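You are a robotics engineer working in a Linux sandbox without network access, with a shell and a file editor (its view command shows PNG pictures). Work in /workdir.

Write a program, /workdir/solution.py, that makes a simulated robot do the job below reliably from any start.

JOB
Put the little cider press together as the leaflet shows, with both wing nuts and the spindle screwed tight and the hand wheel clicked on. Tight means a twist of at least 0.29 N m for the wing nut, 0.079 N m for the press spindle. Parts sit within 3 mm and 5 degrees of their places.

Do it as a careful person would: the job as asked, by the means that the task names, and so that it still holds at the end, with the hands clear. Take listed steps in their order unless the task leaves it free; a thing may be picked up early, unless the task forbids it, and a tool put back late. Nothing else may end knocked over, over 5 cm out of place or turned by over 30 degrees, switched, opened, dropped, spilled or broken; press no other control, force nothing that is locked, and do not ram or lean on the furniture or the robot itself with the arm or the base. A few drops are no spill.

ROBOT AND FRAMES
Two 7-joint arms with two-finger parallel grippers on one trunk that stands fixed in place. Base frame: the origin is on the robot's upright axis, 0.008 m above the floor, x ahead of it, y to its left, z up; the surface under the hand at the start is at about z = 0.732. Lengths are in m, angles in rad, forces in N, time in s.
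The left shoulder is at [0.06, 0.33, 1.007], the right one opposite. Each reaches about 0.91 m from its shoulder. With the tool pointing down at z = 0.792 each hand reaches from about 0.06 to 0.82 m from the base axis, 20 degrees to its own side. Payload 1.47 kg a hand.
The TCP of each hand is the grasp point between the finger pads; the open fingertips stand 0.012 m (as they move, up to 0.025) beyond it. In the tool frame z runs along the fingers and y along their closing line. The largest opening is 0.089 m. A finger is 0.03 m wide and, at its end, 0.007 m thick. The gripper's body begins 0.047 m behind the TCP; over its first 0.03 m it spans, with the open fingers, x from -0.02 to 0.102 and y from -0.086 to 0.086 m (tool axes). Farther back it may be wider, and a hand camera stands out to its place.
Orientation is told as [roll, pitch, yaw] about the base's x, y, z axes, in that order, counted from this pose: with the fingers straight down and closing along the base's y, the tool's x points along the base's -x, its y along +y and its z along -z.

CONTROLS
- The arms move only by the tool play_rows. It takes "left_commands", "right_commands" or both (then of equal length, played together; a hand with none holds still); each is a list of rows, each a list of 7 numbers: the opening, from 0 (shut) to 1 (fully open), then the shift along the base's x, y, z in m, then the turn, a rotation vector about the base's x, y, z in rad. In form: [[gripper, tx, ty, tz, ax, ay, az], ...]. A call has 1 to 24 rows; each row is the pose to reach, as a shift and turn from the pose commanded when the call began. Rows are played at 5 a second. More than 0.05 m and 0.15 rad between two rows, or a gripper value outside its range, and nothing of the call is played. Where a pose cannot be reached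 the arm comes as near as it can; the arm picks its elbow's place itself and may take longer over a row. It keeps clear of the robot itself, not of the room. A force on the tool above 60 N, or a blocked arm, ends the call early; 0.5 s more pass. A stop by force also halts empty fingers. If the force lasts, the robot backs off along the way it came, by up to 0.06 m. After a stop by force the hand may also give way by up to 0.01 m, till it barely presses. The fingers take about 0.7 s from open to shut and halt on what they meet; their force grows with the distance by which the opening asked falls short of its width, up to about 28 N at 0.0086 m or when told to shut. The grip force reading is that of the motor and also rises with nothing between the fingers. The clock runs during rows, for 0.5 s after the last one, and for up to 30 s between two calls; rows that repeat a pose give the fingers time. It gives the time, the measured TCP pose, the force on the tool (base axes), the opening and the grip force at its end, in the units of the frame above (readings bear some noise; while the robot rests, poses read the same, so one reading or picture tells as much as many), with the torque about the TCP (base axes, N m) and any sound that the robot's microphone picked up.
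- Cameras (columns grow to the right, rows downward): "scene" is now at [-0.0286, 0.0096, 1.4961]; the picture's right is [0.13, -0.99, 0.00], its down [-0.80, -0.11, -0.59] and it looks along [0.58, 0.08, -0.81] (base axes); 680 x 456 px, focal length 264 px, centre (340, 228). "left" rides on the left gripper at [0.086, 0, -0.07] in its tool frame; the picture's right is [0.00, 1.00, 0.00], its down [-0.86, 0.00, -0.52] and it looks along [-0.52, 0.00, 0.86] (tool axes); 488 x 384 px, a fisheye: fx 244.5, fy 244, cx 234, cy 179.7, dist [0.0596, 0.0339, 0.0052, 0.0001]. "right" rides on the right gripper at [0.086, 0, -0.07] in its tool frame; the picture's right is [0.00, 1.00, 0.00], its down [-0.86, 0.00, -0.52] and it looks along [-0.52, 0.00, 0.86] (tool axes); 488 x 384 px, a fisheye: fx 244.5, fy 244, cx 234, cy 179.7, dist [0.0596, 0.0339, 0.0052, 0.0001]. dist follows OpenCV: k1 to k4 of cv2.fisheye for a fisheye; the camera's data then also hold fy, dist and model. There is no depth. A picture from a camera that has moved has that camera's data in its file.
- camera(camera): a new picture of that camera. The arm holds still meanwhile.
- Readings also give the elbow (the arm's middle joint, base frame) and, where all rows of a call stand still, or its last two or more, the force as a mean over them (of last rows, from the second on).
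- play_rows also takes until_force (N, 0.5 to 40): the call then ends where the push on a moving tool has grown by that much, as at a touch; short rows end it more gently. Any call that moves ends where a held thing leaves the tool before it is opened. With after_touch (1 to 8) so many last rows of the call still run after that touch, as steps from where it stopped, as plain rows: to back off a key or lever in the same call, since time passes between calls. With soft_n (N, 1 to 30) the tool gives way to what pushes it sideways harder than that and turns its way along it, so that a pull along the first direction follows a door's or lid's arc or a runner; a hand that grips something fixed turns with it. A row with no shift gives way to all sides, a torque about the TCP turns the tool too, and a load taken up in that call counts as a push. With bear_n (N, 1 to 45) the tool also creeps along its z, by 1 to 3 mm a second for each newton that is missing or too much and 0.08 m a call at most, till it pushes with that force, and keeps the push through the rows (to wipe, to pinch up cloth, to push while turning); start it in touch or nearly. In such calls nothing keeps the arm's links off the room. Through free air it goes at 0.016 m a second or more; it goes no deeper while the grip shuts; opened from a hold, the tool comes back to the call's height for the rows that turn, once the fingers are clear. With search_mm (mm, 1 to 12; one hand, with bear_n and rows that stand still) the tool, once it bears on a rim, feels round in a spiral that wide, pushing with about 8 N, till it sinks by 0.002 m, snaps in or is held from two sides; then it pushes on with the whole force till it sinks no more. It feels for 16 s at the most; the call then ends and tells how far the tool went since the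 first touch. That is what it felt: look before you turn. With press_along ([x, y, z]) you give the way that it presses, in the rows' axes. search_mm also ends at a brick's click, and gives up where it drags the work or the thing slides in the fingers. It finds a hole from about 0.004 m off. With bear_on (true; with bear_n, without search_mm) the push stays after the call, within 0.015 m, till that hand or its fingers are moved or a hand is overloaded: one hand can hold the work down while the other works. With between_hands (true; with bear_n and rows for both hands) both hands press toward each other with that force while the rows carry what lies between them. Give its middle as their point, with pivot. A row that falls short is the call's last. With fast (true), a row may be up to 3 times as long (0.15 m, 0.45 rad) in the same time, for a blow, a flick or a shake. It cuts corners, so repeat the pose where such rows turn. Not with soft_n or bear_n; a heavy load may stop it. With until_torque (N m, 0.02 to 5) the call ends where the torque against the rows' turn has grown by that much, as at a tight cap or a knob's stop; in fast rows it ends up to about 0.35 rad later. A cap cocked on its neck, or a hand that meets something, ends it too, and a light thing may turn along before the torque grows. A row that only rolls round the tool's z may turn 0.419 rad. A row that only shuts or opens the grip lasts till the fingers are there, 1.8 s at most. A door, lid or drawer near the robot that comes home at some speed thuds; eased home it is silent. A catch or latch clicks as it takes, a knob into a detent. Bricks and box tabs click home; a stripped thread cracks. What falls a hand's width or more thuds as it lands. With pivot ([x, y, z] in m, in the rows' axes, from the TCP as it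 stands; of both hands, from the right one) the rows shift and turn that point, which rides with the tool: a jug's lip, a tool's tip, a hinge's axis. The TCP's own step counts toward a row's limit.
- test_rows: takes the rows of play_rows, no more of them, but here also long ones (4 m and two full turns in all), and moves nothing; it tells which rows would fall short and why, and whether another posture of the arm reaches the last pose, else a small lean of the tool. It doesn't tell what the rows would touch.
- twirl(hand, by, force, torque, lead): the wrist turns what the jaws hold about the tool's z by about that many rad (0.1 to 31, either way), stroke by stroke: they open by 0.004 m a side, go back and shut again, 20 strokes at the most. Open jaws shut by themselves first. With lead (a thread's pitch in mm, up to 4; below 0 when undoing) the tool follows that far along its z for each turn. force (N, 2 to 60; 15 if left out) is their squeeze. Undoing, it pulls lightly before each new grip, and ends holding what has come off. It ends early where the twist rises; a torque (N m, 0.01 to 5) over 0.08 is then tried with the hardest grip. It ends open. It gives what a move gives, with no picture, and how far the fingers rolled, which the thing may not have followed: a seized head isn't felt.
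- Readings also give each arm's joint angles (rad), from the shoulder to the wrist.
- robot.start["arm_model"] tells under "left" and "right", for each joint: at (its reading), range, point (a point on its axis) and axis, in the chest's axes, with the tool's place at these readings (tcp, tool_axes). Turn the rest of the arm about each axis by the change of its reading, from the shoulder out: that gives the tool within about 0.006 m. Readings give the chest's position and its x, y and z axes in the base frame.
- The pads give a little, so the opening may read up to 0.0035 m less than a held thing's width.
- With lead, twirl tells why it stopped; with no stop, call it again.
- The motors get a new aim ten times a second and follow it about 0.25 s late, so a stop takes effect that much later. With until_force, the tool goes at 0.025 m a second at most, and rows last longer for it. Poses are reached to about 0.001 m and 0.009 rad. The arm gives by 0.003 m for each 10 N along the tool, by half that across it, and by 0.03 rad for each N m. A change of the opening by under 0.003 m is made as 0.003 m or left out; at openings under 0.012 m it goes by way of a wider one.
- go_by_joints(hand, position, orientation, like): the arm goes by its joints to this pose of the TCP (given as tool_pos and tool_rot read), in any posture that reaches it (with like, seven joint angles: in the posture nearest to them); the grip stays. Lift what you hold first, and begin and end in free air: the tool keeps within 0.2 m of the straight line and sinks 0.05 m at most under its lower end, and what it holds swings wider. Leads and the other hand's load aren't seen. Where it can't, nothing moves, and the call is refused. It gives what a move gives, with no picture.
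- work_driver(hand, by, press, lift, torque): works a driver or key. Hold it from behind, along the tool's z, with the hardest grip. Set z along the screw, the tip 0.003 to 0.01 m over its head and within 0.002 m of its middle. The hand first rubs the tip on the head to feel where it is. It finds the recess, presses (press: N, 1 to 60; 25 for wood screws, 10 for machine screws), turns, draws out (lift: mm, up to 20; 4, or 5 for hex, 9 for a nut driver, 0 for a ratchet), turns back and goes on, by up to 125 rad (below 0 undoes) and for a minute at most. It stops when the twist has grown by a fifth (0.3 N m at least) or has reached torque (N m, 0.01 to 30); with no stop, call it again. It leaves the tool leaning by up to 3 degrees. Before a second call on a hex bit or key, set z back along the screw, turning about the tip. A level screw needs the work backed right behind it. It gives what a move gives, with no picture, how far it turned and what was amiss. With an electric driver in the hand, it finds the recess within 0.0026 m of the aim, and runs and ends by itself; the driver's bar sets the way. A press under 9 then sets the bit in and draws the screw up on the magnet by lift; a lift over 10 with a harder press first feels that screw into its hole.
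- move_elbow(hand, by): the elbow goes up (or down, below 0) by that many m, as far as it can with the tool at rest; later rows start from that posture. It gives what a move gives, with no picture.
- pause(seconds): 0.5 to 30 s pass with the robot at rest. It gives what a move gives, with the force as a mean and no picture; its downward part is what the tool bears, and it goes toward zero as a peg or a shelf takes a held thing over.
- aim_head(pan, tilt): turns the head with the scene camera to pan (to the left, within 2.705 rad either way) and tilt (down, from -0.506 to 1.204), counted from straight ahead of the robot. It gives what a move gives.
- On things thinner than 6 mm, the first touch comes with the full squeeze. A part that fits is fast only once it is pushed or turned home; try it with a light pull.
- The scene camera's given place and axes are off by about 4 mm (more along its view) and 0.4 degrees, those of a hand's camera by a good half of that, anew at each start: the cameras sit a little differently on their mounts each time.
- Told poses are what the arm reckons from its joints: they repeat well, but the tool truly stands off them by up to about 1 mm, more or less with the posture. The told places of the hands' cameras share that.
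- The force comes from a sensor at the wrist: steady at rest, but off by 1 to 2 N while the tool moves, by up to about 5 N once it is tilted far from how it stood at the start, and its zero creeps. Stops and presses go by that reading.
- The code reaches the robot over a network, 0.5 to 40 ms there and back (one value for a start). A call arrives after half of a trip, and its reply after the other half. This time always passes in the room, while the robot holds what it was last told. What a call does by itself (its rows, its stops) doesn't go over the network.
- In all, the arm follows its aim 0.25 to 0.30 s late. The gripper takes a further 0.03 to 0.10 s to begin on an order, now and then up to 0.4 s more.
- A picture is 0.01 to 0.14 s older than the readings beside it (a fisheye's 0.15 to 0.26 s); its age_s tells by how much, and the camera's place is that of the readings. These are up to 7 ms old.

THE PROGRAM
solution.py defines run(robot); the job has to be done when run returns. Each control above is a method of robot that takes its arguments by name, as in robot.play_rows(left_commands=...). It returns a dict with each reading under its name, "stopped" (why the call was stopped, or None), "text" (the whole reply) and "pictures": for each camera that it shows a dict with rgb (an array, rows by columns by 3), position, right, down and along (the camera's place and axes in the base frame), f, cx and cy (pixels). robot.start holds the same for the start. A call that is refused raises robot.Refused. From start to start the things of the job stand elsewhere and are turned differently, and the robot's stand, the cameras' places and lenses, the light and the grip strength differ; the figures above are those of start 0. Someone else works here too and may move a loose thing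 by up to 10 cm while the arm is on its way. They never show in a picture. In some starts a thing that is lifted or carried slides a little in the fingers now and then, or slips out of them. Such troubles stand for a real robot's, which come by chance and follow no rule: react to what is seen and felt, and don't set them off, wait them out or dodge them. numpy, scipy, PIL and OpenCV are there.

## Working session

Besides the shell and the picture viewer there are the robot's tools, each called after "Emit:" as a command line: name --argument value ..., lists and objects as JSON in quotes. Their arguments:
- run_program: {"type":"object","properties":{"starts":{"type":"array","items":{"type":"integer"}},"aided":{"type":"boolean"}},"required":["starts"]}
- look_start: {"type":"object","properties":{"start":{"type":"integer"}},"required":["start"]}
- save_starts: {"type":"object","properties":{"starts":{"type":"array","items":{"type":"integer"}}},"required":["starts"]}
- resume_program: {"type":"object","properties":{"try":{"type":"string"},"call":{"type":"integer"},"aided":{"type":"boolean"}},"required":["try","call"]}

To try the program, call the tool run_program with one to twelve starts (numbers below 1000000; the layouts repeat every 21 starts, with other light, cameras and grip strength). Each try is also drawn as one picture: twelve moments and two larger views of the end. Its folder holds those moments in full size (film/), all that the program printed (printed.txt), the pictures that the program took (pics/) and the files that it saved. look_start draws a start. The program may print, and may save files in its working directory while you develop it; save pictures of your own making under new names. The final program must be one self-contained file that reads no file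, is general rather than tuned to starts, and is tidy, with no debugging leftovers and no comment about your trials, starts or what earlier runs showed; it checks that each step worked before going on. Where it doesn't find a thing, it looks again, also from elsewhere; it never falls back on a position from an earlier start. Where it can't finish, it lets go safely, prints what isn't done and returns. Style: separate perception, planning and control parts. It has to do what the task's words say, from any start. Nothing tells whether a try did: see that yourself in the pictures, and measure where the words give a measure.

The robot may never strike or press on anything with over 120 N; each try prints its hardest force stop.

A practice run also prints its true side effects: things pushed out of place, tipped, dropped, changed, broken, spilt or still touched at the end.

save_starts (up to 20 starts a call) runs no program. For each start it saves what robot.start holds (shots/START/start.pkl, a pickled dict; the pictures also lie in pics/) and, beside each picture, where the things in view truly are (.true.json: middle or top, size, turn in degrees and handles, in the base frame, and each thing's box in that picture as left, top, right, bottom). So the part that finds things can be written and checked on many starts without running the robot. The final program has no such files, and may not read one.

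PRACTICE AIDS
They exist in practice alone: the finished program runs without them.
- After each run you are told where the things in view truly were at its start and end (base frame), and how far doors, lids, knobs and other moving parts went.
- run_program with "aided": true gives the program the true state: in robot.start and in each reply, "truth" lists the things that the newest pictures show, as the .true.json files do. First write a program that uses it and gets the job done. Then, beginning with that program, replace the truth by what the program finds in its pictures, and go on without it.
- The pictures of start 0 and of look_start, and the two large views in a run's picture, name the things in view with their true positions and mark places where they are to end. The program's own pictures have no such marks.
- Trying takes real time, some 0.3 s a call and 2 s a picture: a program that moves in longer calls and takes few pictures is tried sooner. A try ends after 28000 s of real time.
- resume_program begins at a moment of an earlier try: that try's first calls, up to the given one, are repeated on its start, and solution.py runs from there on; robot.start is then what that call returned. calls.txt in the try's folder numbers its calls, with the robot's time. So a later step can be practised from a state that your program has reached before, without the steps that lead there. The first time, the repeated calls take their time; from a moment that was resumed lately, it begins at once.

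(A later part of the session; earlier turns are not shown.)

```bash
cd /workdir && wc -l src/*.py dev/*.py tmp/*.py && ls runs | tail -30
```

```text
   126 src/10_geometry.py
   124 src/20_shapes.py
   142 src/30_models.py
    75 src/35_kinds.py
    84 src/40_view.py
    90 src/45_fit.py
   172 src/50_search.py
    78 src/60_kinematics.py
   109 src/62_routes.py
    43 src/64_layout.py
   232 src/66_grasps.py
    87 src/70_control.py
   148 src/72_hand.py
   123 src/80_job.py
    57 dev/base0.py
     7 dev/build.py
    41 dev/cam.py
    67 dev/dbg.py
    35 dev/e0.py
    23 dev/e1.py
    17 dev/e2.py
    15 dev/e3.py
     6 dev/e3b.py
    46 dev/e3c.py
    22 dev/e4.py
    38 dev/e5.py
    19 dev/kin.py
    80 dev/lib.py
    30 dev/m_fing.py
    32 dev/m_pan.py
    57 dev/m_parts.py
    21 dev/rect.py
    10 dev/resume.py
    20 dev/show.py
    67 dev/survey_prog.py
     9 dev/t.py
  1333 tmp/sol_mod.py
    16 tmp/t1.py
     9 tmp/t2.py
    15 tmp/t3.py
    39 tmp/t4.py
    33 tmp/t5.py
     9 tmp/x1.py
    40 tmp/x2.py
  3846 total
007_start0
007_start1
007_start10
007_start11
007_start2
007_start3
007_start4
007_start5
007_start6
007_start7
007_start8
007_start9
008_start0
009_start0
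010_start0
011_start0
012_start0
013_start0
014_start0
015_start0
016_start0
017_start0
018_start0
018_start1
018_start2
018_start3
019_start2
020_start1
020_start2
020_start4
```

```bash
cd /workdir && cat src/00* src/10_geometry.py src/20_shapes.py src/30_models.py src/35_kinds.py 2>/dev/null
```

```text
"""Puts the little cider press together.

Sections: geometry, models of the parts, perception, planning, control, and the job itself.
Lengths are in m and angles in rad; a pose is a 4 x 4 matrix in the robot's base frame.
"""
import copy
import functools
import itertools
import math

import cv2
import numpy as np
from scipy import ndimage
from scipy.spatial.transform import Rotation

MM = 0.001
PI = math.pi
X, Y, Z = np.eye(3)


class Trouble(Exception):
    """A step did not work out; whoever catches it may try again."""


# ======================================================================================
# Geometry
# ======================================================================================

def norm(v):
    return float(np.linalg.norm(v))


def unit(v):
    v = np.asarray(v, float)
    return v / np.maximum(np.linalg.norm(v, axis=-1, keepdims=True), 1e-12)


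def wrap(angle, period=2 * PI):
    return (angle + period / 2) % period - period / 2


def rotation(vector):
    """Matrix of a rotation vector."""
    angle = math.sqrt(vector[0] ** 2 + vector[1] ** 2 + vector[2] ** 2)
    if angle < 1e-12:
        return np.eye(3)
    x, y, z = vector[0] / angle, vector[1] / angle, vector[2] / angle
    cross = np.array([[0, -z, y], [z, 0, -x], [-y, x, 0]])
    return np.eye(3) + math.sin(angle) * cross + (1 - math.cos(angle)) * cross @ cross


def rotation_vector(matrix):
    return Rotation.from_matrix(matrix[:3, :3]).as_rotvec()


def pose(position=(0, 0, 0), axes=None):
    result = np.eye(4)
    result[:3, 3] = position
    if axes is not None:
        result[:3, :3] = axes
    return result


def shift(x=0.0, y=0.0, z=0.0):
    return pose((x, y, z))


def turn(axis, angle):
    return pose(axes=rotation(np.asarray(axis) * angle))


def flat(position, yaw=0.0):
    """Level pose with the given heading."""
    return pose(position, rotation(Z * yaw))


def inverse(frame):
    return pose(-frame[:3, :3].T @ frame[:3, 3], frame[:3, :3].T)


def carry(frame, points):
    return np.asarray(points) @ frame[:3, :3].T + frame[:3, 3]


def moved(frame, offset):
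    return pose(frame[:3, 3] + offset, frame[:3, :3])


def raised(frame, height):
    return moved(frame, Z * height)


def nudged(frame, twist):
    """The pose shifted by twist[:3] and turned about its origin by twist[3:], in the outer axes."""
    return pose(frame[:3, 3] + twist[:3], rotation(twist[3:]) @ frame[:3, :3])


def difference(start, end):
    """The twist that nudges start onto end."""
    return np.concatenate([end[:3, 3] - start[:3, 3], rotation_vector(end[:3, :3] @ start[:3, :3].T)])


def heading(vector):
    return math.atan2(vector[1], vector[0])


def bearing(angle):
    return np.array([math.cos(angle), math.sin(angle), 0.0])


def angle_between(a, b):
    return math.acos(float(np.clip(unit(a) @ unit(b), -1, 1)))


def aligned(frame, direction):
    """The pose turned about its origin the shortest way that lays its z along the direction."""
    axis = np.cross(frame[:3, 2], direction)
    axis = unit(axis) if norm(axis) > 1e-9 else frame[:3, 0]
    return nudged(frame, np.concatenate([np.zeros(3), axis * angle_between(frame[:3, 2], direction)]))


def tool_pose(position, yaw=0.0, lean=0.0):
    """Tool pointing down; a positive lean tips its body away from the side that bears the camera."""
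    return pose(position, rotation(Z * yaw) @ rotation(Y * lean) @ np.diag([-1.0, 1.0, -1.0]))


class Shape:
    """A rigid thing: sample points on its edges and the convex solids that can hide them.

    A sample with a radius lies on the axis of a cylinder and stands for a point of its outline.
    """

    def __init__(self, spacing=2 * MM):
        self.spacing = spacing
        self.points = np.zeros((0, 3))
        self.tangents = np.zeros((0, 3))
        self.radii = np.zeros(0)
        self.solids = []
        self.hulls = []

    def _add(self, points, tangents, radius=0.0):
        self.points = np.vstack([self.points, points])
        self.tangents = np.vstack([self.tangents, np.broadcast_to(tangents, points.shape)])
        self.radii = np.concatenate([self.radii, np.full(len(points), radius)])
        return self

    def line(self, start, end, radius=0.0, trim=0.8 * MM, count=None):
        start, end = np.asarray(start, float), np.asarray(end, float)
        along, length = unit(end - start), norm(end - start) - 2 * trim
        count = count or max(1, round(length / self.spacing))
        steps = trim + (np.arange(count) + 0.5) / count * length
        return self._add(start + steps[:, None] * along, along, radius)

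    def loop(self, corners, z):
        corners = [(*corner, z) for corner in corners]
        for start, end in zip(corners, corners[1:] + corners[:1]):
            self.line(start, end)
        return self

    def circle(self, radius, z, x=0.0, y=0.0):
        count = max(10, round(2 * PI * radius / self.spacing))
        angles = (np.arange(count) + 0.5) * 2 * PI / count
        cos, sin, zero = np.cos(angles), np.sin(angles), np.zeros(count)
        return self._add(np.stack([x + radius * cos, y + radius * sin, zero + z], 1), np.stack([-sin, cos, zero], 1))

    def solid(self, corners, low, high):
        """An upright prism over a convex, anticlockwise polygon; it hides but shows no edges."""
        corners = np.asarray(corners, float)
        sides = np.roll(corners, -1, 0) - corners
        normals = unit(np.stack([sides[:, 1], -sides[:, 0], 0 * sides[:, 0]], 1))
        offsets = np.sum(normals[:, :2] * corners, 1)
        self.solids.append((np.vstack([normals, Z, -Z]), np.concatenate([offsets, [high, -low]])))
        return self.bulk(corners, low, high)

    def bulk(self, corners, low, high):
        """An upright prism that only counts as an obstacle."""
        self.hulls.append(np.array([(x, y, z) for z in (low, high) for x, y in corners]))
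        return self

    def prism(self, corners, low, high, foot=True):
        self.loop(corners, high)
        if foot:
            self.loop(corners, low)
        if high - low > 6 * MM:
            for corner in corners:
                self.line((*corner, low), (*corner, high))
        return self.solid(corners, low, high)

    def cylinder(self, radius, low, high, x=0.0, y=0.0, foot=True, top=True):
        for z in [low] * foot + [high] * top:
            self.circle(radius, z, x, y)
        for side in (-1, 1):
            self.line((x, y, low), (x, y, high), side * radius)
        return self.solid(polygon(radius, 12 if radius < 0.02 else 20) + (x, y), low, high)

    def ring(self, inner, outer, low, high, hiding=False):
        """The wall of a tube, without edges."""
        inside, outside = polygon(inner, 24), polygon(outer, 24)
        for i in range(24):
            (self.solid if hiding else self.bulk)([inside[i - 1], outside[i - 1], outside[i], inside[i]], low, high)
        return self

    def join(self, other, frame=np.eye(4), edges=True):
        """Adds another shape at the given pose, with its edges or only as something that hides."""
        if edges:
            self.points = np.vstack([self.points, carry(frame, other.points)])
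            self.tangents = np.vstack([self.tangents, other.tangents @ frame[:3, :3].T])
            self.radii = np.concatenate([self.radii, other.radii])
        for normals, offsets in other.solids:
            normals = normals @ frame[:3, :3].T
            self.solids.append((normals, offsets + normals @ frame[:3, 3]))
        self.hulls += [carry(frame, hull) for hull in other.hulls]
        return self

    def amid(self, frame, surroundings):
        """This shape, standing at the given pose, with the surroundings as something that hides."""
        return Shape().join(self).join(surroundings, inverse(frame), edges=False)

    def seen_from(self, eye):
        """The sample points, those of the cylinders moved to where the eye sees their outline."""
        sight = eye - self.points
        sight -= self.tangents * np.sum(sight * self.tangents, 1, keepdims=True)
        ratio = np.abs(self.radii) / np.maximum(np.linalg.norm(sight, axis=1), np.abs(self.radii) + 1e-9)
        sight = unit(sight)
        sideways = np.cross(self.tangents, sight) * (self.radii * np.sqrt(1 - ratio ** 2))[:, None]
        return self.points + sideways + sight * (np.abs(self.radii) * ratio)[:, None]

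    def hides(self, points, eye, margin=-0.2 * MM):
        """Tells for each point whether a solid, grown by the margin, stands between it and the eye."""
        hidden = np.zeros(len(points), bool)
        for normals, offsets in self.solids:
            room = offsets + margin - points @ normals.T
            rate = (eye - points) @ normals.T
            rate = np.where(np.abs(rate) < 1e-12, 1e-12, rate)
            crossing = room / rate
            enters = np.where(rate < 0, crossing, 0).max(1)
            leaves = np.where(rate > 0, crossing, 1).min(1)
            hidden |= np.maximum(enters, 0) < np.minimum(leaves, 1)
        return hidden


def polygon(radius, corners, phase=0.0):
    angles = phase + np.arange(corners) * 2 * PI / corners
    return radius * np.stack([np.cos(angles), np.sin(angles)], 1)


def rectangle(length, width, x=0.0, y=0.0):
    return np.array([(-1, -1), (1, -1), (1, 1), (-1, 1)]) * (length / 2, width / 2) + (x, y)


# ======================================================================================
# Models of the hand and of the parts
# ======================================================================================

FULL_OPENING = 0.089


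def fingertip(opening):
    """How far the fingertips stand beyond the TCP; they swing out on an arc as the hand shuts."""
    return -0.0303 + math.sqrt(0.055 ** 2 - (opening / 2 - 0.009) ** 2)


def hand_boxes(opening):
    """Boxes (low corner, high corner) in the tool frame that cover the hand; the pads come first."""
    half, tip = opening / 2, fingertip(opening)
    knuckle = 0.056 + 0.72 * half
    finger = [((-0.015, half, tip - 0.044), (0.015, half + 0.007, tip)),
              ((-0.009, half + 0.007, tip - 0.044), (0.009, half + 0.014, tip - 0.009)),
              ((-0.014, half + 0.002, tip - 0.06), (0.014, half + 0.02, tip - 0.038)),
              ((-0.013, half + 0.006, tip - 0.08), (0.013, knuckle, tip - 0.052))]
    boxes = []
    for (x0, y0, z0), (x1, y1, z1) in finger:
        boxes += [((x0, y0, z0), (x1, y1, z1)), ((x0, -y1, z0), (x1, -y0, z1))]
    boxes += [((-0.022, -0.05, -0.062), (0.022, 0.05, -0.046)),
              ((-0.029, -0.053, -0.1), (0.029, 0.053, -0.062)),
              ((-0.04, -0.053, -0.18), (0.04, 0.053, -0.1)),
              ((-0.059, -0.018, -0.152), (-0.03, 0.018, -0.098)),
              ((-0.05, -0.05, -0.29), (0.05, 0.05, -0.18)),
              ((0.03, -0.008, -0.13), (0.085, 0.008, -0.085)),
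              ((0.072, -0.014, -0.102), (0.111, 0.014, -0.062))]
    return np.array(boxes)


@functools.lru_cache(maxsize=64)
def hand_shape(opening):
    """The hand as something that hides a part of its own camera's picture."""
    shape = Shape()
    for low, high in hand_boxes(opening)[:10]:
        shape.solid(rectangle(*(high - low)[:2], *(high + low)[:2] / 2), low[2], high[2])
    return shape


def finger_outline(opening):
    """The edges of the open fingers that their own camera sees against the table."""
    half, tip, shape = opening / 2, fingertip(opening), Shape(1.5 * MM)
    for side in (-1, 1):
        shape.line((0.015, side * (half + 0.0073), tip - 0.014), (0.015, side * (half + 0.0073), tip - 0.003))
        shape.line((0.015, side * (half + 0.002), tip - 0.0015), (0.015, side * (half + 0.0065), tip - 0.0015), count=4)
        shape.line((-0.011, side * (half + 0.00085), tip), (0.011, side * (half + 0.00085), tip))
        shape.line((-0.015, side * (half + 0.00036), tip - 0.032), (-0.015, side * (half + 0.00036), tip - 0.005))
    return shape


# The pan's origin is on the table under its middle, and its x runs through both posts.
PAN_RADIUS, SPOUT_REACH, PAN_FLOOR, RING_TOP = 0.125, 0.149, 0.030, 0.046
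SLOT_RADIUS, POST_OFFSET, SHOULDER, POST_TOP = 0.066, 0.104, 0.180, 0.212
SLOTS = [turn(Z, PI / 12 + k * PI / 6) @ shift(SLOT_RADIUS, 0, PAN_FLOOR) for k in range(12)]


def pan_shape():
    shape, segment = Shape(7 * MM), Shape(4 * MM)
    segment.loop(rectangle(0.0099, 0.0261), 0.0154)
    for x in (-0.01, 0.01):
        segment.line((x, -0.013, 0.0154), (x, 0.013, 0.0154))
    for slot in SLOTS:
        shape.join(segment, slot)
    shape.circle(PAN_RADIUS, 0.0447).circle(0.1203, 0.0447)
    shape.spacing = 4 * MM
    for x in (-POST_OFFSET, POST_OFFSET):
        shape.cylinder(0.0079, 0.06, SHOULDER, x, foot=False).solid(polygon(0.012, 8) + (x, 0), PAN_FLOOR, 0.06)
        shape.cylinder(0.004, SHOULDER + 0.002, POST_TOP - 0.004, x, foot=False, top=False)
        shape.bulk(polygon(0.004, 8) + (x, 0), SHOULDER, POST_TOP)
    shape.bulk(polygon(PAN_RADIUS, 24), 0, PAN_FLOOR).bulk(rectangle(0.012, 2 * SPOUT_REACH), 0, PAN_FLOOR)
    return shape.ring(0.056, 0.076, 0, RING_TOP).ring(0.12, PAN_RADIUS, 0, RING_TOP)


def nut_shape():
    """Origin in the middle of the underside, z along the thread, x through both wings."""
    wing = np.array([(8.7, 2.4), (17.0, 3.7), (23.2, 14.3), (22.2, 23.1), (13.8, 23.2), (8.3, 13.9)]) * MM
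    shape = Shape(1.6 * MM).cylinder(0.009, 0, NUT_HUB)
    for angle in (0, PI):
        shape.join(Shape(1.6 * MM).prism(wing, -0.002, 0.002), turn(Z, angle) @ turn(X, PI / 2))
    return shape


def spindle_shape():
    """Origin under the collar, z toward the peg that takes the wheel."""
    shape = Shape(1.6 * MM).cylinder(COLLAR_RADIUS, 0, COLLAR_HEIGHT)
    shape.cylinder(0.0044, COLLAR_HEIGHT, PEG_TOP, foot=False)
    return shape.cylinder(0.0047, -THREAD_LENGTH, 0, top=False)


def beam_shape():
    shape = Shape(4 * MM).prism(rectangle(0.24, BEAM_WIDTH), 0, BEAM_HEIGHT)
    shape.spacing = 2 * MM
    shape.circle(0.0063, BEAM_HEIGHT)
    return shape.circle(0.0048, BEAM_HEIGHT, -POST_OFFSET).circle(0.0048, BEAM_HEIGHT, POST_OFFSET)


def board_shape():
    """The wooden board with the block in which the spindle can stand; origin under the block's hole."""
    shape = Shape(5 * MM).prism(rectangle(0.15, 0.12, -0.045, -0.030), 0, BOARD_HEIGHT, foot=False)
    shape.spacing = 3 * MM
    return shape.prism(rectangle(0.05, 0.05), BOARD_HEIGHT, BLOCK_TOP).circle(0.0063, BLOCK_TOP)


def leaflet_shape():
    """The leaflet on its stand; origin under the middle of its lower edge, x toward its back."""
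    half, depth, low, high = 0.2105, 0.151, 0.004, 0.266
    corners = [(0, -half, low), (0, half, low), (depth, half, high), (depth, -half, high)]
    shape = Shape(8 * MM)
    for start, end in zip(corners, corners[1:] + corners[:1]):
        shape.line(start, end)
    for share in np.arange(30) / 30:
        shape.bulk(rectangle(0.3, 2 * half, 0.15 + share * depth), 0, low + (share + 1 / 30) * (high - low))
    return shape


STAVE_THICKNESS, STAVE_WIDTH, STAVE_LENGTH = 0.010, 0.026, 0.100
HOOP_RADIUS, HOOP_INSIDE, HOOP_HEIGHT = 0.0765, 0.062, 0.020
DISC_RADIUS, PLATE_HEIGHT, RAM_HEIGHT = 0.0536, 0.020, 0.118
BEAM_WIDTH, BEAM_HEIGHT = 0.030, 0.017
NUT_HUB, NUT_SPAN = 0.0124, 0.0464
COLLAR_RADIUS, COLLAR_HEIGHT, PEG_TOP, THREAD_LENGTH = 0.0143, 0.016, 0.030, 0.031
WHEEL_RADIUS, WHEEL_HEIGHT = 0.0275, 0.016
BOARD_HEIGHT, BLOCK_TOP = 0.0085, 0.046

PAN, NUT, SPINDLE, BEAM, BOARD = pan_shape(), nut_shape(), spindle_shape(), beam_shape(), board_shape()
LEAFLET = leaflet_shape()
RACK = Shape(5 * MM).prism(rectangle(0.252, 0.1), 0, 0.03)
POCKETS = [shift(0.042 * (column - 2.5), 0.028 * row, 0.01) for column in range(6) for row in (-1, 1)]
STAVE = Shape(3 * MM).prism(rectangle(STAVE_THICKNESS, STAVE_WIDTH), 0, STAVE_LENGTH)
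FULL_RACK = functools.reduce(lambda shape, pocket: shape.join(STAVE, pocket), POCKETS, Shape().join(RACK))
HOOP = Shape(4 * MM).cylinder(HOOP_RADIUS, 0, HOOP_HEIGHT).circle(HOOP_INSIDE, HOOP_HEIGHT)
HOOP.hulls = Shape().ring(HOOP_INSIDE, HOOP_RADIUS, 0, HOOP_HEIGHT).hulls
PLATE = (Shape(4 * MM).circle(DISC_RADIUS, 0.005).solid(polygon(DISC_RADIUS, 16), 0, 0.005)
         .join(Shape().cylinder(0.008, 0.005, PLATE_HEIGHT)))
RAM = (Shape(3.5 * MM).cylinder(DISC_RADIUS, 0, 0.0184).cylinder(0.0194, 0.0184, 0.0237)
       .cylinder(0.0125, 0.0237, RAM_HEIGHT, foot=False))
WHEEL = Shape().cylinder(WHEEL_RADIUS, 0, WHEEL_HEIGHT).circle(0.0215, WHEEL_HEIGHT).circle(0.012, 0.0198)


class Kind:
    """One sort of thing as it rests on a level surface.

    rest is its pose over that surface, and levels are the heights of the edges that mark it from
    above. These look the same after a turn by period (0 if it is round), and twins are the changes
    of pose that they hardly tell apart. A small part may also lie on the board or, with one of its
    slants, against it; its tint weighs red, green and blue so that it stands out against wood.
    """

    def __init__(self, name, shape, levels, period, rest=np.eye(4), tint=None, twins=(np.eye(4),), slants=(np.eye(4),)):
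        self.name, self.shape, self.levels, self.period = name, shape, levels, period
        self.rest, self.tint, self.twins, self.slants = rest, tint, twins, slants


def turns(count, period=2 * PI):
    return [turn(Z, period * i / count) for i in range(count)]


LYING = turn(Y, PI / 2) @ turn(Z, PI / 2)
STEEL, BRASS = (-1.0, 0.0, 1.0), (-0.4, 1.4, -1.0)
KINDS = {kind.name: kind for kind in [
    Kind("pan", PAN, [RING_TOP], PI / 6, twins=turns(6, PI)),
    Kind("leaflet", LEAFLET, [0.004], 2 * PI),
    Kind("rack", FULL_RACK, [0.03, 0.11], PI),
    Kind("board", BOARD, [BOARD_HEIGHT, BLOCK_TOP], 2 * PI),
    Kind("stave", STAVE, [0.11], PI, shift(z=0.01)),
    Kind("hoop", HOOP, [HOOP_HEIGHT], 0),
    Kind("ram", RAM, [0.02, RAM_HEIGHT], 0),
    Kind("plate", PLATE, [0.005, PLATE_HEIGHT], 0),
    Kind("beam", BEAM, [BEAM_HEIGHT], PI),
    Kind("wheel", WHEEL, [WHEEL_HEIGHT], 0, tint=STEEL),
    Kind("spindle", SPINDLE, [0.016], 2 * PI, shift(z=COLLAR_RADIUS) @ LYING, STEEL,
         [np.eye(4), shift(z=COLLAR_HEIGHT) @ turn(Y, PI)], [turn(X, pitch) for pitch in (-0.5, -0.25, 0, 0.25, 0.5)]),
    Kind("nut", NUT, [0.011], 2 * PI, shift(z=0.009) @ LYING, BRASS,
         slants=[turn(X, pitch) @ turn(Z, roll) for pitch in (-0.35, 0, 0.35) for roll in (-0.35, 0, 0.35)])]}


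PARTS = ("plate", "hoop", "ram", "beam", "nut", "spindle", "wheel")


class Thing:
    """A thing at a pose; it is doubtful while it may have moved since it was last seen."""

    def __init__(self, kind, frame, shape=None):
        self.kind, self.frame, self.shape = kind, frame, shape or kind.shape
        self.doubtful = False

    @property
    def name(self):
        return self.kind.name

    @property
    def position(self):
        return self.frame[:3, 3]


class Seat:
    """Where a part is set onto the pan, how deep it goes in, and in how many turns about its axis it may."""

    def __init__(self, name, frame, depth, count):
        self.name, self.frame, self.depth = name, frame, depth
        self.frames = [frame @ around for around in turns(count)]


BEAM_TOP = SHOULDER + BEAM_HEIGHT
PLATE_SEAT = Seat("plate", shift(z=PAN_FLOOR), 0.016, 8)
STAVE_SEATS = [Seat("stave", SLOTS[k], 0.016, 2) for k in (0, 11, 5, 6, 1, 10, 4, 7, 2, 9, 3, 8)]
HOOP_SEAT = Seat("hoop", shift(z=0.122), 0.008, 12)
RAM_SEAT = Seat("ram", shift(z=0.036), 0.098, 12)
BEAM_SEAT = Seat("beam", shift(z=SHOULDER), 0.032, 2)
NUT_SEATS = [Seat("nut", shift(x, 0, POST_TOP - 0.007), 0.007, 24) for x in (-POST_OFFSET, POST_OFFSET)]
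SPINDLE_SEAT = Seat("spindle", shift(z=BEAM_TOP + 0.011), 0.02, 24)
WHEEL_SEAT = Seat("wheel", shift(z=BEAM_TOP + COLLAR_HEIGHT), 0.014, 12)
```

```bash
cd /workdir && cat src/40_view.py src/45_fit.py src/50_search.py
```

```text
# ======================================================================================
# Perception
# ======================================================================================

class View:
    """A picture with the camera that took it; tool and opening tell where the fingers were."""

    def __init__(self, picture, correction=np.eye(4), tool=None, opening=None):
        axes = np.array([picture["right"], picture["down"], picture["along"]], float).T
        self.frame = pose(picture["position"], Rotation.from_matrix(axes).as_matrix()) @ correction
        self.focal = np.array([picture["f"], picture.get("fy", picture["f"])])
        self.centre = np.array([picture["cx"], picture["cy"]])
        self.fisheye = np.array(picture["dist"]) if picture.get("model") == "fisheye" else None
        self.tool, self.opening = tool, opening
        self.rgb = cv2.GaussianBlur(picture["rgb"].astype(np.float32), (0, 0), 0.5)

    @property
    def eye(self):
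        return self.frame[:3, 3]

    def project(self, points, frame=None):
        frame = self.frame if frame is None else frame
        local = (np.asarray(points) - frame[:3, 3]) @ frame[:3, :3]
        if self.fisheye is None:
            return local[..., :2] / np.maximum(local[..., 2:], 1e-3) * self.focal + self.centre
        radius = np.maximum(np.hypot(local[..., 0], local[..., 1]), 1e-12)
        scale = self._bend(np.arctan2(radius, local[..., 2])) / radius
        return local[..., :2] * scale[..., None] * self.focal + self.centre

    def _bend(self, angle):
        k, square = self.fisheye, angle * angle
        return angle * (1 + square * (k[0] + square * (k[1] + square * (k[2] + square * k[3]))))

    def with_camera(self, frame):
        other = copy.copy(self)
        other.frame = frame
        return other

    def shows(self, points, behind_hand=False):
        """Tells which points lie in the picture and are not behind the hand that bears the camera."""
        pixels = self.project(points)
        height, width = self.rgb.shape[:2]
        shown = np.all((pixels > 4) & (pixels < (width - 5, height - 5)), axis=-1)
        if self.tool is not None and not behind_hand:
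            to_tool = inverse(self.tool)
            shown &= ~hand_shape(self.opening).hides(carry(to_tool, points), carry(to_tool, self.eye), 1.2 * MM)
        return shown

    def merit(self, points):
        """From 0 to 1, how well the picture shows the points from above."""
        sight = self.eye - points
        steepness = np.clip(sight[..., 2] / np.linalg.norm(sight, axis=-1), 0, 1)
        return steepness ** 6 * self.shows(points.reshape(-1, 3)).reshape(steepness.shape)

    def sample(self, image, pixels):
        pixels = pixels.astype(np.float32)
        return cv2.remap(image, pixels[..., 0], pixels[..., 1], cv2.INTER_CUBIC, borderMode=cv2.BORDER_REPLICATE)

    def edges_near(self, points, tangents, reach):
        """Looks across each model edge, up to reach pixels far, for the likeliest edge in the picture.

        Returns the pixels found, the directions in which it looked and a weight from 0 to 1 for each.
        """
        if not len(points):
            return np.zeros((0, 2)), np.zeros((0, 2)), np.zeros(0)
        pixels = self.project(points)
        along = unit(self.project(points + tangents * 0.2 * MM) - pixels)
        across = np.stack([-along[:, 1], along[:, 0]], 1)
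        steps = np.arange(-reach - 1, reach + 1.01, 0.5)
        line = pixels[:, None] + steps[None, :, None] * across[:, None]
        rows = [self.sample(self.rgb, line + side * along[:, None]) for side in (-1.0, 0.0, 1.0)]
        profile = sum(rows) / 3
        light = np.sqrt(profile[:, 1:-1].mean(2) + 15) / 10
        slope = np.linalg.norm(profile[:, 2:] - profile[:, :-2], axis=2) / light
        drift = np.linalg.norm(rows[2] - rows[0], axis=2)[:, 1:-1] / 2 / light
        before, middle, after = slope[:, :-2], slope[:, 1:-1], slope[:, 2:]
        strength = np.maximum(middle - 1.2 * drift[:, 1:-1] - 1.0, 0) * (middle >= before) * (middle > after)
        merit = strength / (strength + 12) * np.exp(-(steps[2:-2] / reach) ** 2 * 1.5)
        index = np.arange(len(points)), merit.argmax(1)
        curve = np.minimum(before[index] - 2 * middle[index] + after[index], -1e-6)
        offset = steps[2:-2][index[1]] + 0.25 * np.clip((before[index] - after[index]) / curve, -1, 1)
        return pixels + offset[:, None] * across, across, strength[index] ** 2 / (strength[index] ** 2 + 16)


class Sighting:
    """The edges of one shape as they were found in one picture."""

    def __init__(self, view, shape, frame, camera, reach, own_hand=False):
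        eye = carry(inverse(frame), camera[:3, 3])
        points = shape.seen_from(eye)
        looking = view.with_camera(camera)
        shown = ~shape.hides(points, eye) & looking.shows(carry(frame, points), behind_hand=own_hand)
        self.view, self.points = view, points[shown]
        self.pixels, self.across, self.weights = looking.edges_near(
            carry(frame, self.points), shape.tangents[shown] @ frame[:3, :3].T, reach)

    def misses(self, frame, camera):
        return np.sum((self.pixels - self.view.project(carry(frame, self.points), camera)) * self.across, 1)


def adjust(views, shapes, arrange, spread, reaches, own_hand=()):
    """Finds the unknowns that lay the shapes' edges onto those in the pictures.

    arrange(unknowns) gives a (shape pose, camera pose) for each view. The unknowns start at zero and
    are expected to stay within their spread. Returns them with the share of the edges that were
    confirmed and the number of edge points in sight.
    """
    spread = np.asarray(spread, float)
    free = np.nonzero(spread > 0)[0]
    unknowns = np.zeros(len(spread))
    support, count = 0.0, 0
    for reach in reaches:
        sightings = [Sighting(view, shape, *places, reach, i in own_hand)
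                     for i, (view, shape, places) in enumerate(zip(views, shapes, arrange(unknowns)))]

        def misses(values):
            return np.concatenate([seen.misses(*places) for seen, places in zip(sightings, arrange(values))])

        errors, weights = misses(unknowns), np.concatenate([seen.weights for seen in sightings])
        count = len(errors)
        if count < 8:
            return unknowns, 0.0, count
        slopes = np.stack([(errors - misses(unknowns + 1e-5 * np.eye(len(spread))[i])) / 1e-5 for i in free], 1)
        step, stiffness = np.zeros(len(free)), 1 / spread[free] ** 2
        for tolerance in np.array([3, 2, 1.4, 1, 1]) * max(0.45, reach / 5):
            trust = 0.5 * weights / (1 + ((errors - slopes @ step) / tolerance) ** 2)
            step = np.linalg.solve(slopes.T @ (slopes * trust[:, None]) + np.diag(stiffness),
                                   slopes.T @ (trust * errors) - stiffness * unknowns[free])
        unknowns[free] += step
        support = float(np.mean(weights * np.exp(-((errors - slopes @ step) / 0.9) ** 2)))
    return unknowns, support, count


class Fit:
    """A pose found in pictures, with the share of the model's edges that the pictures confirm."""

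    def __init__(self, frame, support, count):
        self.frame, self.support, self.count = frame, support, count
        self.score = support


def fit_pose(views, shape, guess, spread, reaches=(6, 4, 3, 2, 1.5), about=None):
    """Refines a pose; spread says how far it may shift along and turn about a frame's axes, by default its own."""
    about = guess if about is None else about
    local = inverse(about) @ guess

    def arrange(twist):
        frame = about @ nudged(np.eye(4), twist) @ local
        return [(frame, view.frame) for view in views]

    if not views:
        return Fit(guess, 0.0, 0)
    twist, support, count = adjust(views, [shape] * len(views), arrange, spread, reaches)
    return Fit(arrange(twist)[0][0], support, count)


def calibrate(views, pan=None):
    """Finds how a hand camera really sits, from pictures of the open fingers and, if given, of the pan."""
    def arrange(values):
        cameras = [view.frame @ nudged(np.eye(4), values[:6]) for view in views]
        places = [(view.tool, camera) for view, camera in zip(views, cameras)]
        if pan is not None:
            frame = nudged(pan, np.array([*values[6:9], 0, 0, values[9]]))
            places += [(moved(frame, slack), camera) for slack, camera in zip(values[10:].reshape(-1, 3), cameras)]
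        return places

    spread, shapes = [3 * MM] * 3 + [0.004] * 3, [finger_outline(view.opening) for view in views]
    if pan is not None:
        spread += [6 * MM] * 3 + [0.03] + [0.35 * MM] * 3 * len(views)
        shapes += [PAN] * len(views)
    values, support, _ = adjust(views * 2, shapes, arrange, spread, (12, 9, 6, 4, 3, 2, 1.5), range(len(views)))
    return nudged(np.eye(4), values[:6]), support


class Overview:
    """Top-down maps of what several pictures show at a given height, to search them for a thing."""

    STRIDE = 8

    def __init__(self, views, low, high, cell):
        self.views, self.corner, self.cell = views, np.array(low), cell
        self.blocks = np.ceil((np.array(high) - low) / (cell * self.STRIDE)).astype(int)
        self.size = self.blocks * self.STRIDE
        self.known = {}

    def _enlarged(self, coarse):
        return cv2.resize(coarse.astype(np.float32), tuple(self.size[::-1]), interpolation=cv2.INTER_LINEAR)

    def maps(self, height):
        """The edges (strength times cosine and sine of twice their normal's heading) and the colours."""
        if height not in self.known:
            cells = (np.indices(self.blocks).transpose(1, 2, 0) + 0.5) * self.STRIDE - 0.5
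            points = np.dstack([self.corner + cells * self.cell, np.full(self.blocks, height)])
            edges, weights = np.zeros((*self.size, 2), np.float32), np.zeros((*self.size, 1), np.float32)
            colours = np.zeros((*self.size, 3), np.float32)
            for view in self.views:
                weight = view.merit(points)
                weight *= ndimage.binary_erosion(weight > 0, border_value=1)
                if weight.max() < 0.02:
                    continue
                image = view.sample(np.log(view.rgb + 10), self._enlarged(view.project(points)))
                image, weight = cv2.GaussianBlur(image, (0, 0), 0.7), self._enlarged(weight)[..., None]
                dx, dy = (cv2.Sobel(image, cv2.CV_32F, *order) for order in ((0, 1), (1, 0)))
                slope = cv2.merge([cv2.transform(part, np.ones((1, 3))) for part in (dx * dx - dy * dy, 2 * dx * dy)])
                strength = cv2.magnitude(*cv2.split(slope))[..., None]
                grain = np.median(strength[weight > weight.max() / 4])
                edges += slope * weight / (strength + 12 * grain + 0.1)
                colours += image * weight
                weights += weight
            usual = colours.sum((0, 1)) / (weights.sum() + 1e-6)
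            self.known[height] = edges / (weights + 0.02), (colours + 0.002 * usual) / (weights + 0.002)
        return self.known[height]

    def _edge_scores(self, kind, floor, yaw):
        points, normals, levels = outline_from_above(kind)
        cells = np.round(points @ rotation(Z * yaw)[:2, :2].T / self.cell).astype(int)
        half, scores = np.abs(cells).max(), 0
        for (index, level), (part, wave) in itertools.product(enumerate(kind.levels), enumerate((np.cos, np.sin))):
            kernel = np.zeros((2 * half + 1, 2 * half + 1), np.float32)
            np.add.at(kernel, tuple(cells[levels == index].T + half), wave(2 * (normals[levels == index] + yaw)))
            edges = self.maps(round(floor + level, 4))[0][..., part]
            scores = scores + cv2.filter2D(edges, -1, kernel / len(points), borderType=cv2.BORDER_CONSTANT)
        return scores

    def _tint_scores(self, kind, floor, yaw):
        half, border = int(0.042 / self.cell), 2 * round(5 * MM / self.cell) + 1
        inside = np.zeros((2 * half + 1, 2 * half + 1), np.float32)
        for hull in kind.shape.hulls:
            cells = np.round((carry(turn(Z, yaw) @ kind.rest, hull)[:, 1::-1] / self.cell + half) * 16)
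            cv2.fillConvexPoly(inside, cv2.convexHull(cells.astype(np.int32)), 1.0, shift=4)
        around = cv2.dilate(inside, cv2.getStructuringElement(cv2.MORPH_ELLIPSE, (border, border))) - inside
        tint = self.maps(round(floor + kind.levels[0], 4))[1] @ np.float32(kind.tint)
        within, without = (cv2.filter2D(tint, -1, mask / mask.sum()) for mask in (inside, around))
        scatter = sum(cv2.filter2D(tint * tint, -1, mask / mask.sum()) for mask in (inside, around))
        contrast = within - without
        return contrast / np.sqrt(contrast ** 2 + 2 * np.maximum(scatter - within ** 2 - without ** 2, 0) + 0.03)

    def spots(self, kind, floor):
        """The likeliest poses of a thing that rests at the given height, with scores up to 1, best first."""
        radius = np.linalg.norm(outline_from_above(kind)[0], axis=1).max()
        best, yaws = np.full(self.size, -1.0, np.float32), np.zeros(self.size, np.float32)
        for yaw in np.linspace(0, kind.period, max(1, round(kind.period * radius / (4.5 * MM))), endpoint=False):
            scores = self._edge_scores(kind, floor, yaw)
            if kind.tint:
                scores = 0.4 * scores + 0.6 * self._tint_scores(kind, floor, yaw)
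            yaws[scores > best] = yaw
            best = np.maximum(best, scores)
        peaks = np.argwhere(best == cv2.dilate(best, np.ones((2 * round(0.016 / self.cell) + 1,) * 2)))
        peaks = peaks[np.argsort(-best[tuple(peaks.T)])[:60]]
        return [(float(best[tuple(peak)]), flat((*(self.corner + peak * self.cell), floor), yaws[tuple(peak)]) @ kind.rest)
                for peak in peaks]


@functools.lru_cache(maxsize=None)
def outline_from_above(kind):
    """The level edges that show from above: their places, the headings of their normals, and their levels."""
    eye = carry(inverse(kind.rest), 3 * Z)
    points = kind.shape.seen_from(eye)
    shown = ~kind.shape.hides(points, eye, -0.05 * MM)
    points, tangents = carry(kind.rest, points), kind.shape.tangents @ kind.rest[:3, :3].T
    gaps = np.abs(points[:, 2:] - np.array(kind.levels))
    shown &= (np.abs(tangents[:, 2]) < 0.75) & (gaps.min(1) < 12 * MM)
    return points[shown, :2], np.arctan2(tangents[shown, 0], -tangents[shown, 1]), gaps[shown].argmin(1)


def best_views(views, point, count=3):
    merits = [float(view.merit(point[None])[0]) for view in views]
    return [views[i] for i in np.argsort(merits)[::-1][:count] if merits[i] > max(merits) / 8]


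def fit_resting(views, kind, guess, slack=5 * MM, reaches=(5, 4, 3, 2, 1.5), shape=None):
    """Refines the pose of a thing at rest; a small part may also be propped up."""
    radius = np.linalg.norm(outline_from_above(kind)[0], axis=1).max()
    lift, tilt = (0.7 * slack, 25 * slack) if kind.tint else (0.5 * MM, 0)
    spread = [slack, slack, lift, tilt, tilt, slack / radius if kind.period else 0]
    return fit_pose(views, shape or kind.shape, guess, spread, reaches, pose(guess[:3, 3]))


def fit_closely(views, kind, guess, floor, surroundings):
    """Fits a thing in close pictures, trying the ways in which a small part may be propped up."""
    guesses = [guess]
    if kind.tint:
        level = flat((*guess[:2, 3], floor), heading((guess @ inverse(kind.rest))[:3, 0])) @ kind.rest
        guesses += [raised(level @ twin @ slant, lift)
                    for twin in kind.twins for slant in kind.slants for lift in (0, BOARD_HEIGHT)]
    rough = sorted((fit_resting(views, kind, frame, reaches=(9, 6, 4, 3)) for frame in guesses), key=lambda fit: -fit.support)
    fits = [fit_resting(views, kind, fit.frame, 3 * MM, (3, 2, 2, 1.5)) for fit in rough[:4]]
    best = max(fits, key=lambda fit: fit.support).frame
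    return fit_resting(views, kind, best, 2 * MM, (2, 1.5), kind.shape.amid(best, surroundings))


def search(overview, kind, floor, vacant=lambda point: True, count=1):
    """Finds things of a kind at places that are vacant; returns their fits, the most convincing first."""
    found = []
    spots = (spot for spot in overview.spots(kind, floor) if vacant(spot[1][:3, 3]))
    for score, guess in itertools.islice(spots, 2 + count):
        views = best_views(overview.views, guess[:3, 3])
        fit = max((fit_resting(views, kind, guess @ twin) for twin in kind.twins), key=lambda fit: fit.support)
        fit.score = score + fit.support
        found.append(fit)
    return sorted(found, key=lambda fit: -fit.score)


def find_pan(overview):
    """Finds the bare pan, and with it the height of the table."""
    kind = KINDS["pan"]
    floor = max((0.726, 0.734, 0.742, 0.75, 0.758), key=lambda height: overview.spots(kind, height)[0][0])
    guess = search(overview, kind, floor)[0].frame
    return fit_pose(best_views(overview.views, guess[:3, 3], 4), PAN, guess, [3 * MM, 3 * MM, 5 * MM, 0, 0, 0.02])


def find_leaflet(overview, pan):
    """Finds the leaflet behind the pan by its lower edge, where white paper rises from the darker table."""
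    floor, near = pan[2, 3], round((pan[0, 3] - overview.corner[0]) / overview.cell)
    blue, half = overview.maps(round(floor + 0.004, 4))[1][..., 2], round(0.26 / overview.cell)
    cells = (np.indices((2 * half + 1, 2 * half + 1)).transpose(1, 2, 0) - half) * overview.cell
    spots = []
    for yaw in np.arange(-0.5, 0.51, 0.025):
        ahead, aside = np.moveaxis(cells @ rotation(Z * yaw)[:2, :2], 2, 0)
        paper = (ahead > 0) & (ahead < 0.012) & (np.abs(aside) < 0.21)
        table = (np.abs(ahead) < 0.012) & (np.abs(aside) < 0.25) & ~paper
        scores = cv2.filter2D(blue, -1, paper / paper.sum() - table / table.sum())
        scores[:near] = 0
        peak = np.array(np.unravel_index(scores.argmax(), scores.shape))
        spots.append((scores.max(), flat((*(overview.corner + peak * overview.cell), floor), yaw)))
    return max(spots, key=lambda spot: spot[0])[1]


def fit_held(view, shape, hold, slack=2 * MM):
    """Finds how a part sits between the pads; the fit's frame is its pose in the tool's axes."""
    pads = view.tool @ shift(z=fingertip(view.opening) - 0.01)
    spread = [slack, 0.3 * MM, slack, 0.004, 20 * slack, 5 * slack]
    fit = fit_pose([view], shape, view.tool @ hold, spread, (8, 6, 4, 3, 2, 1.5), pads)
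    fit.frame = inverse(view.tool) @ fit.frame
    return fit


def fit_press(views, shape, guess):
    return fit_pose(views, shape, guess, [2 * MM, 2 * MM, 0.7 * MM, 0, 0, 0.02])


def fit_seated(views, shape, guess, surroundings):
    """Finds how a part stands on the pan."""
    return fit_pose(views, shape.amid(guess, surroundings), guess, [MM, MM, 2 * MM, 0.015, 0.015, 0.03], (5, 4, 3, 2, 1.5))
```

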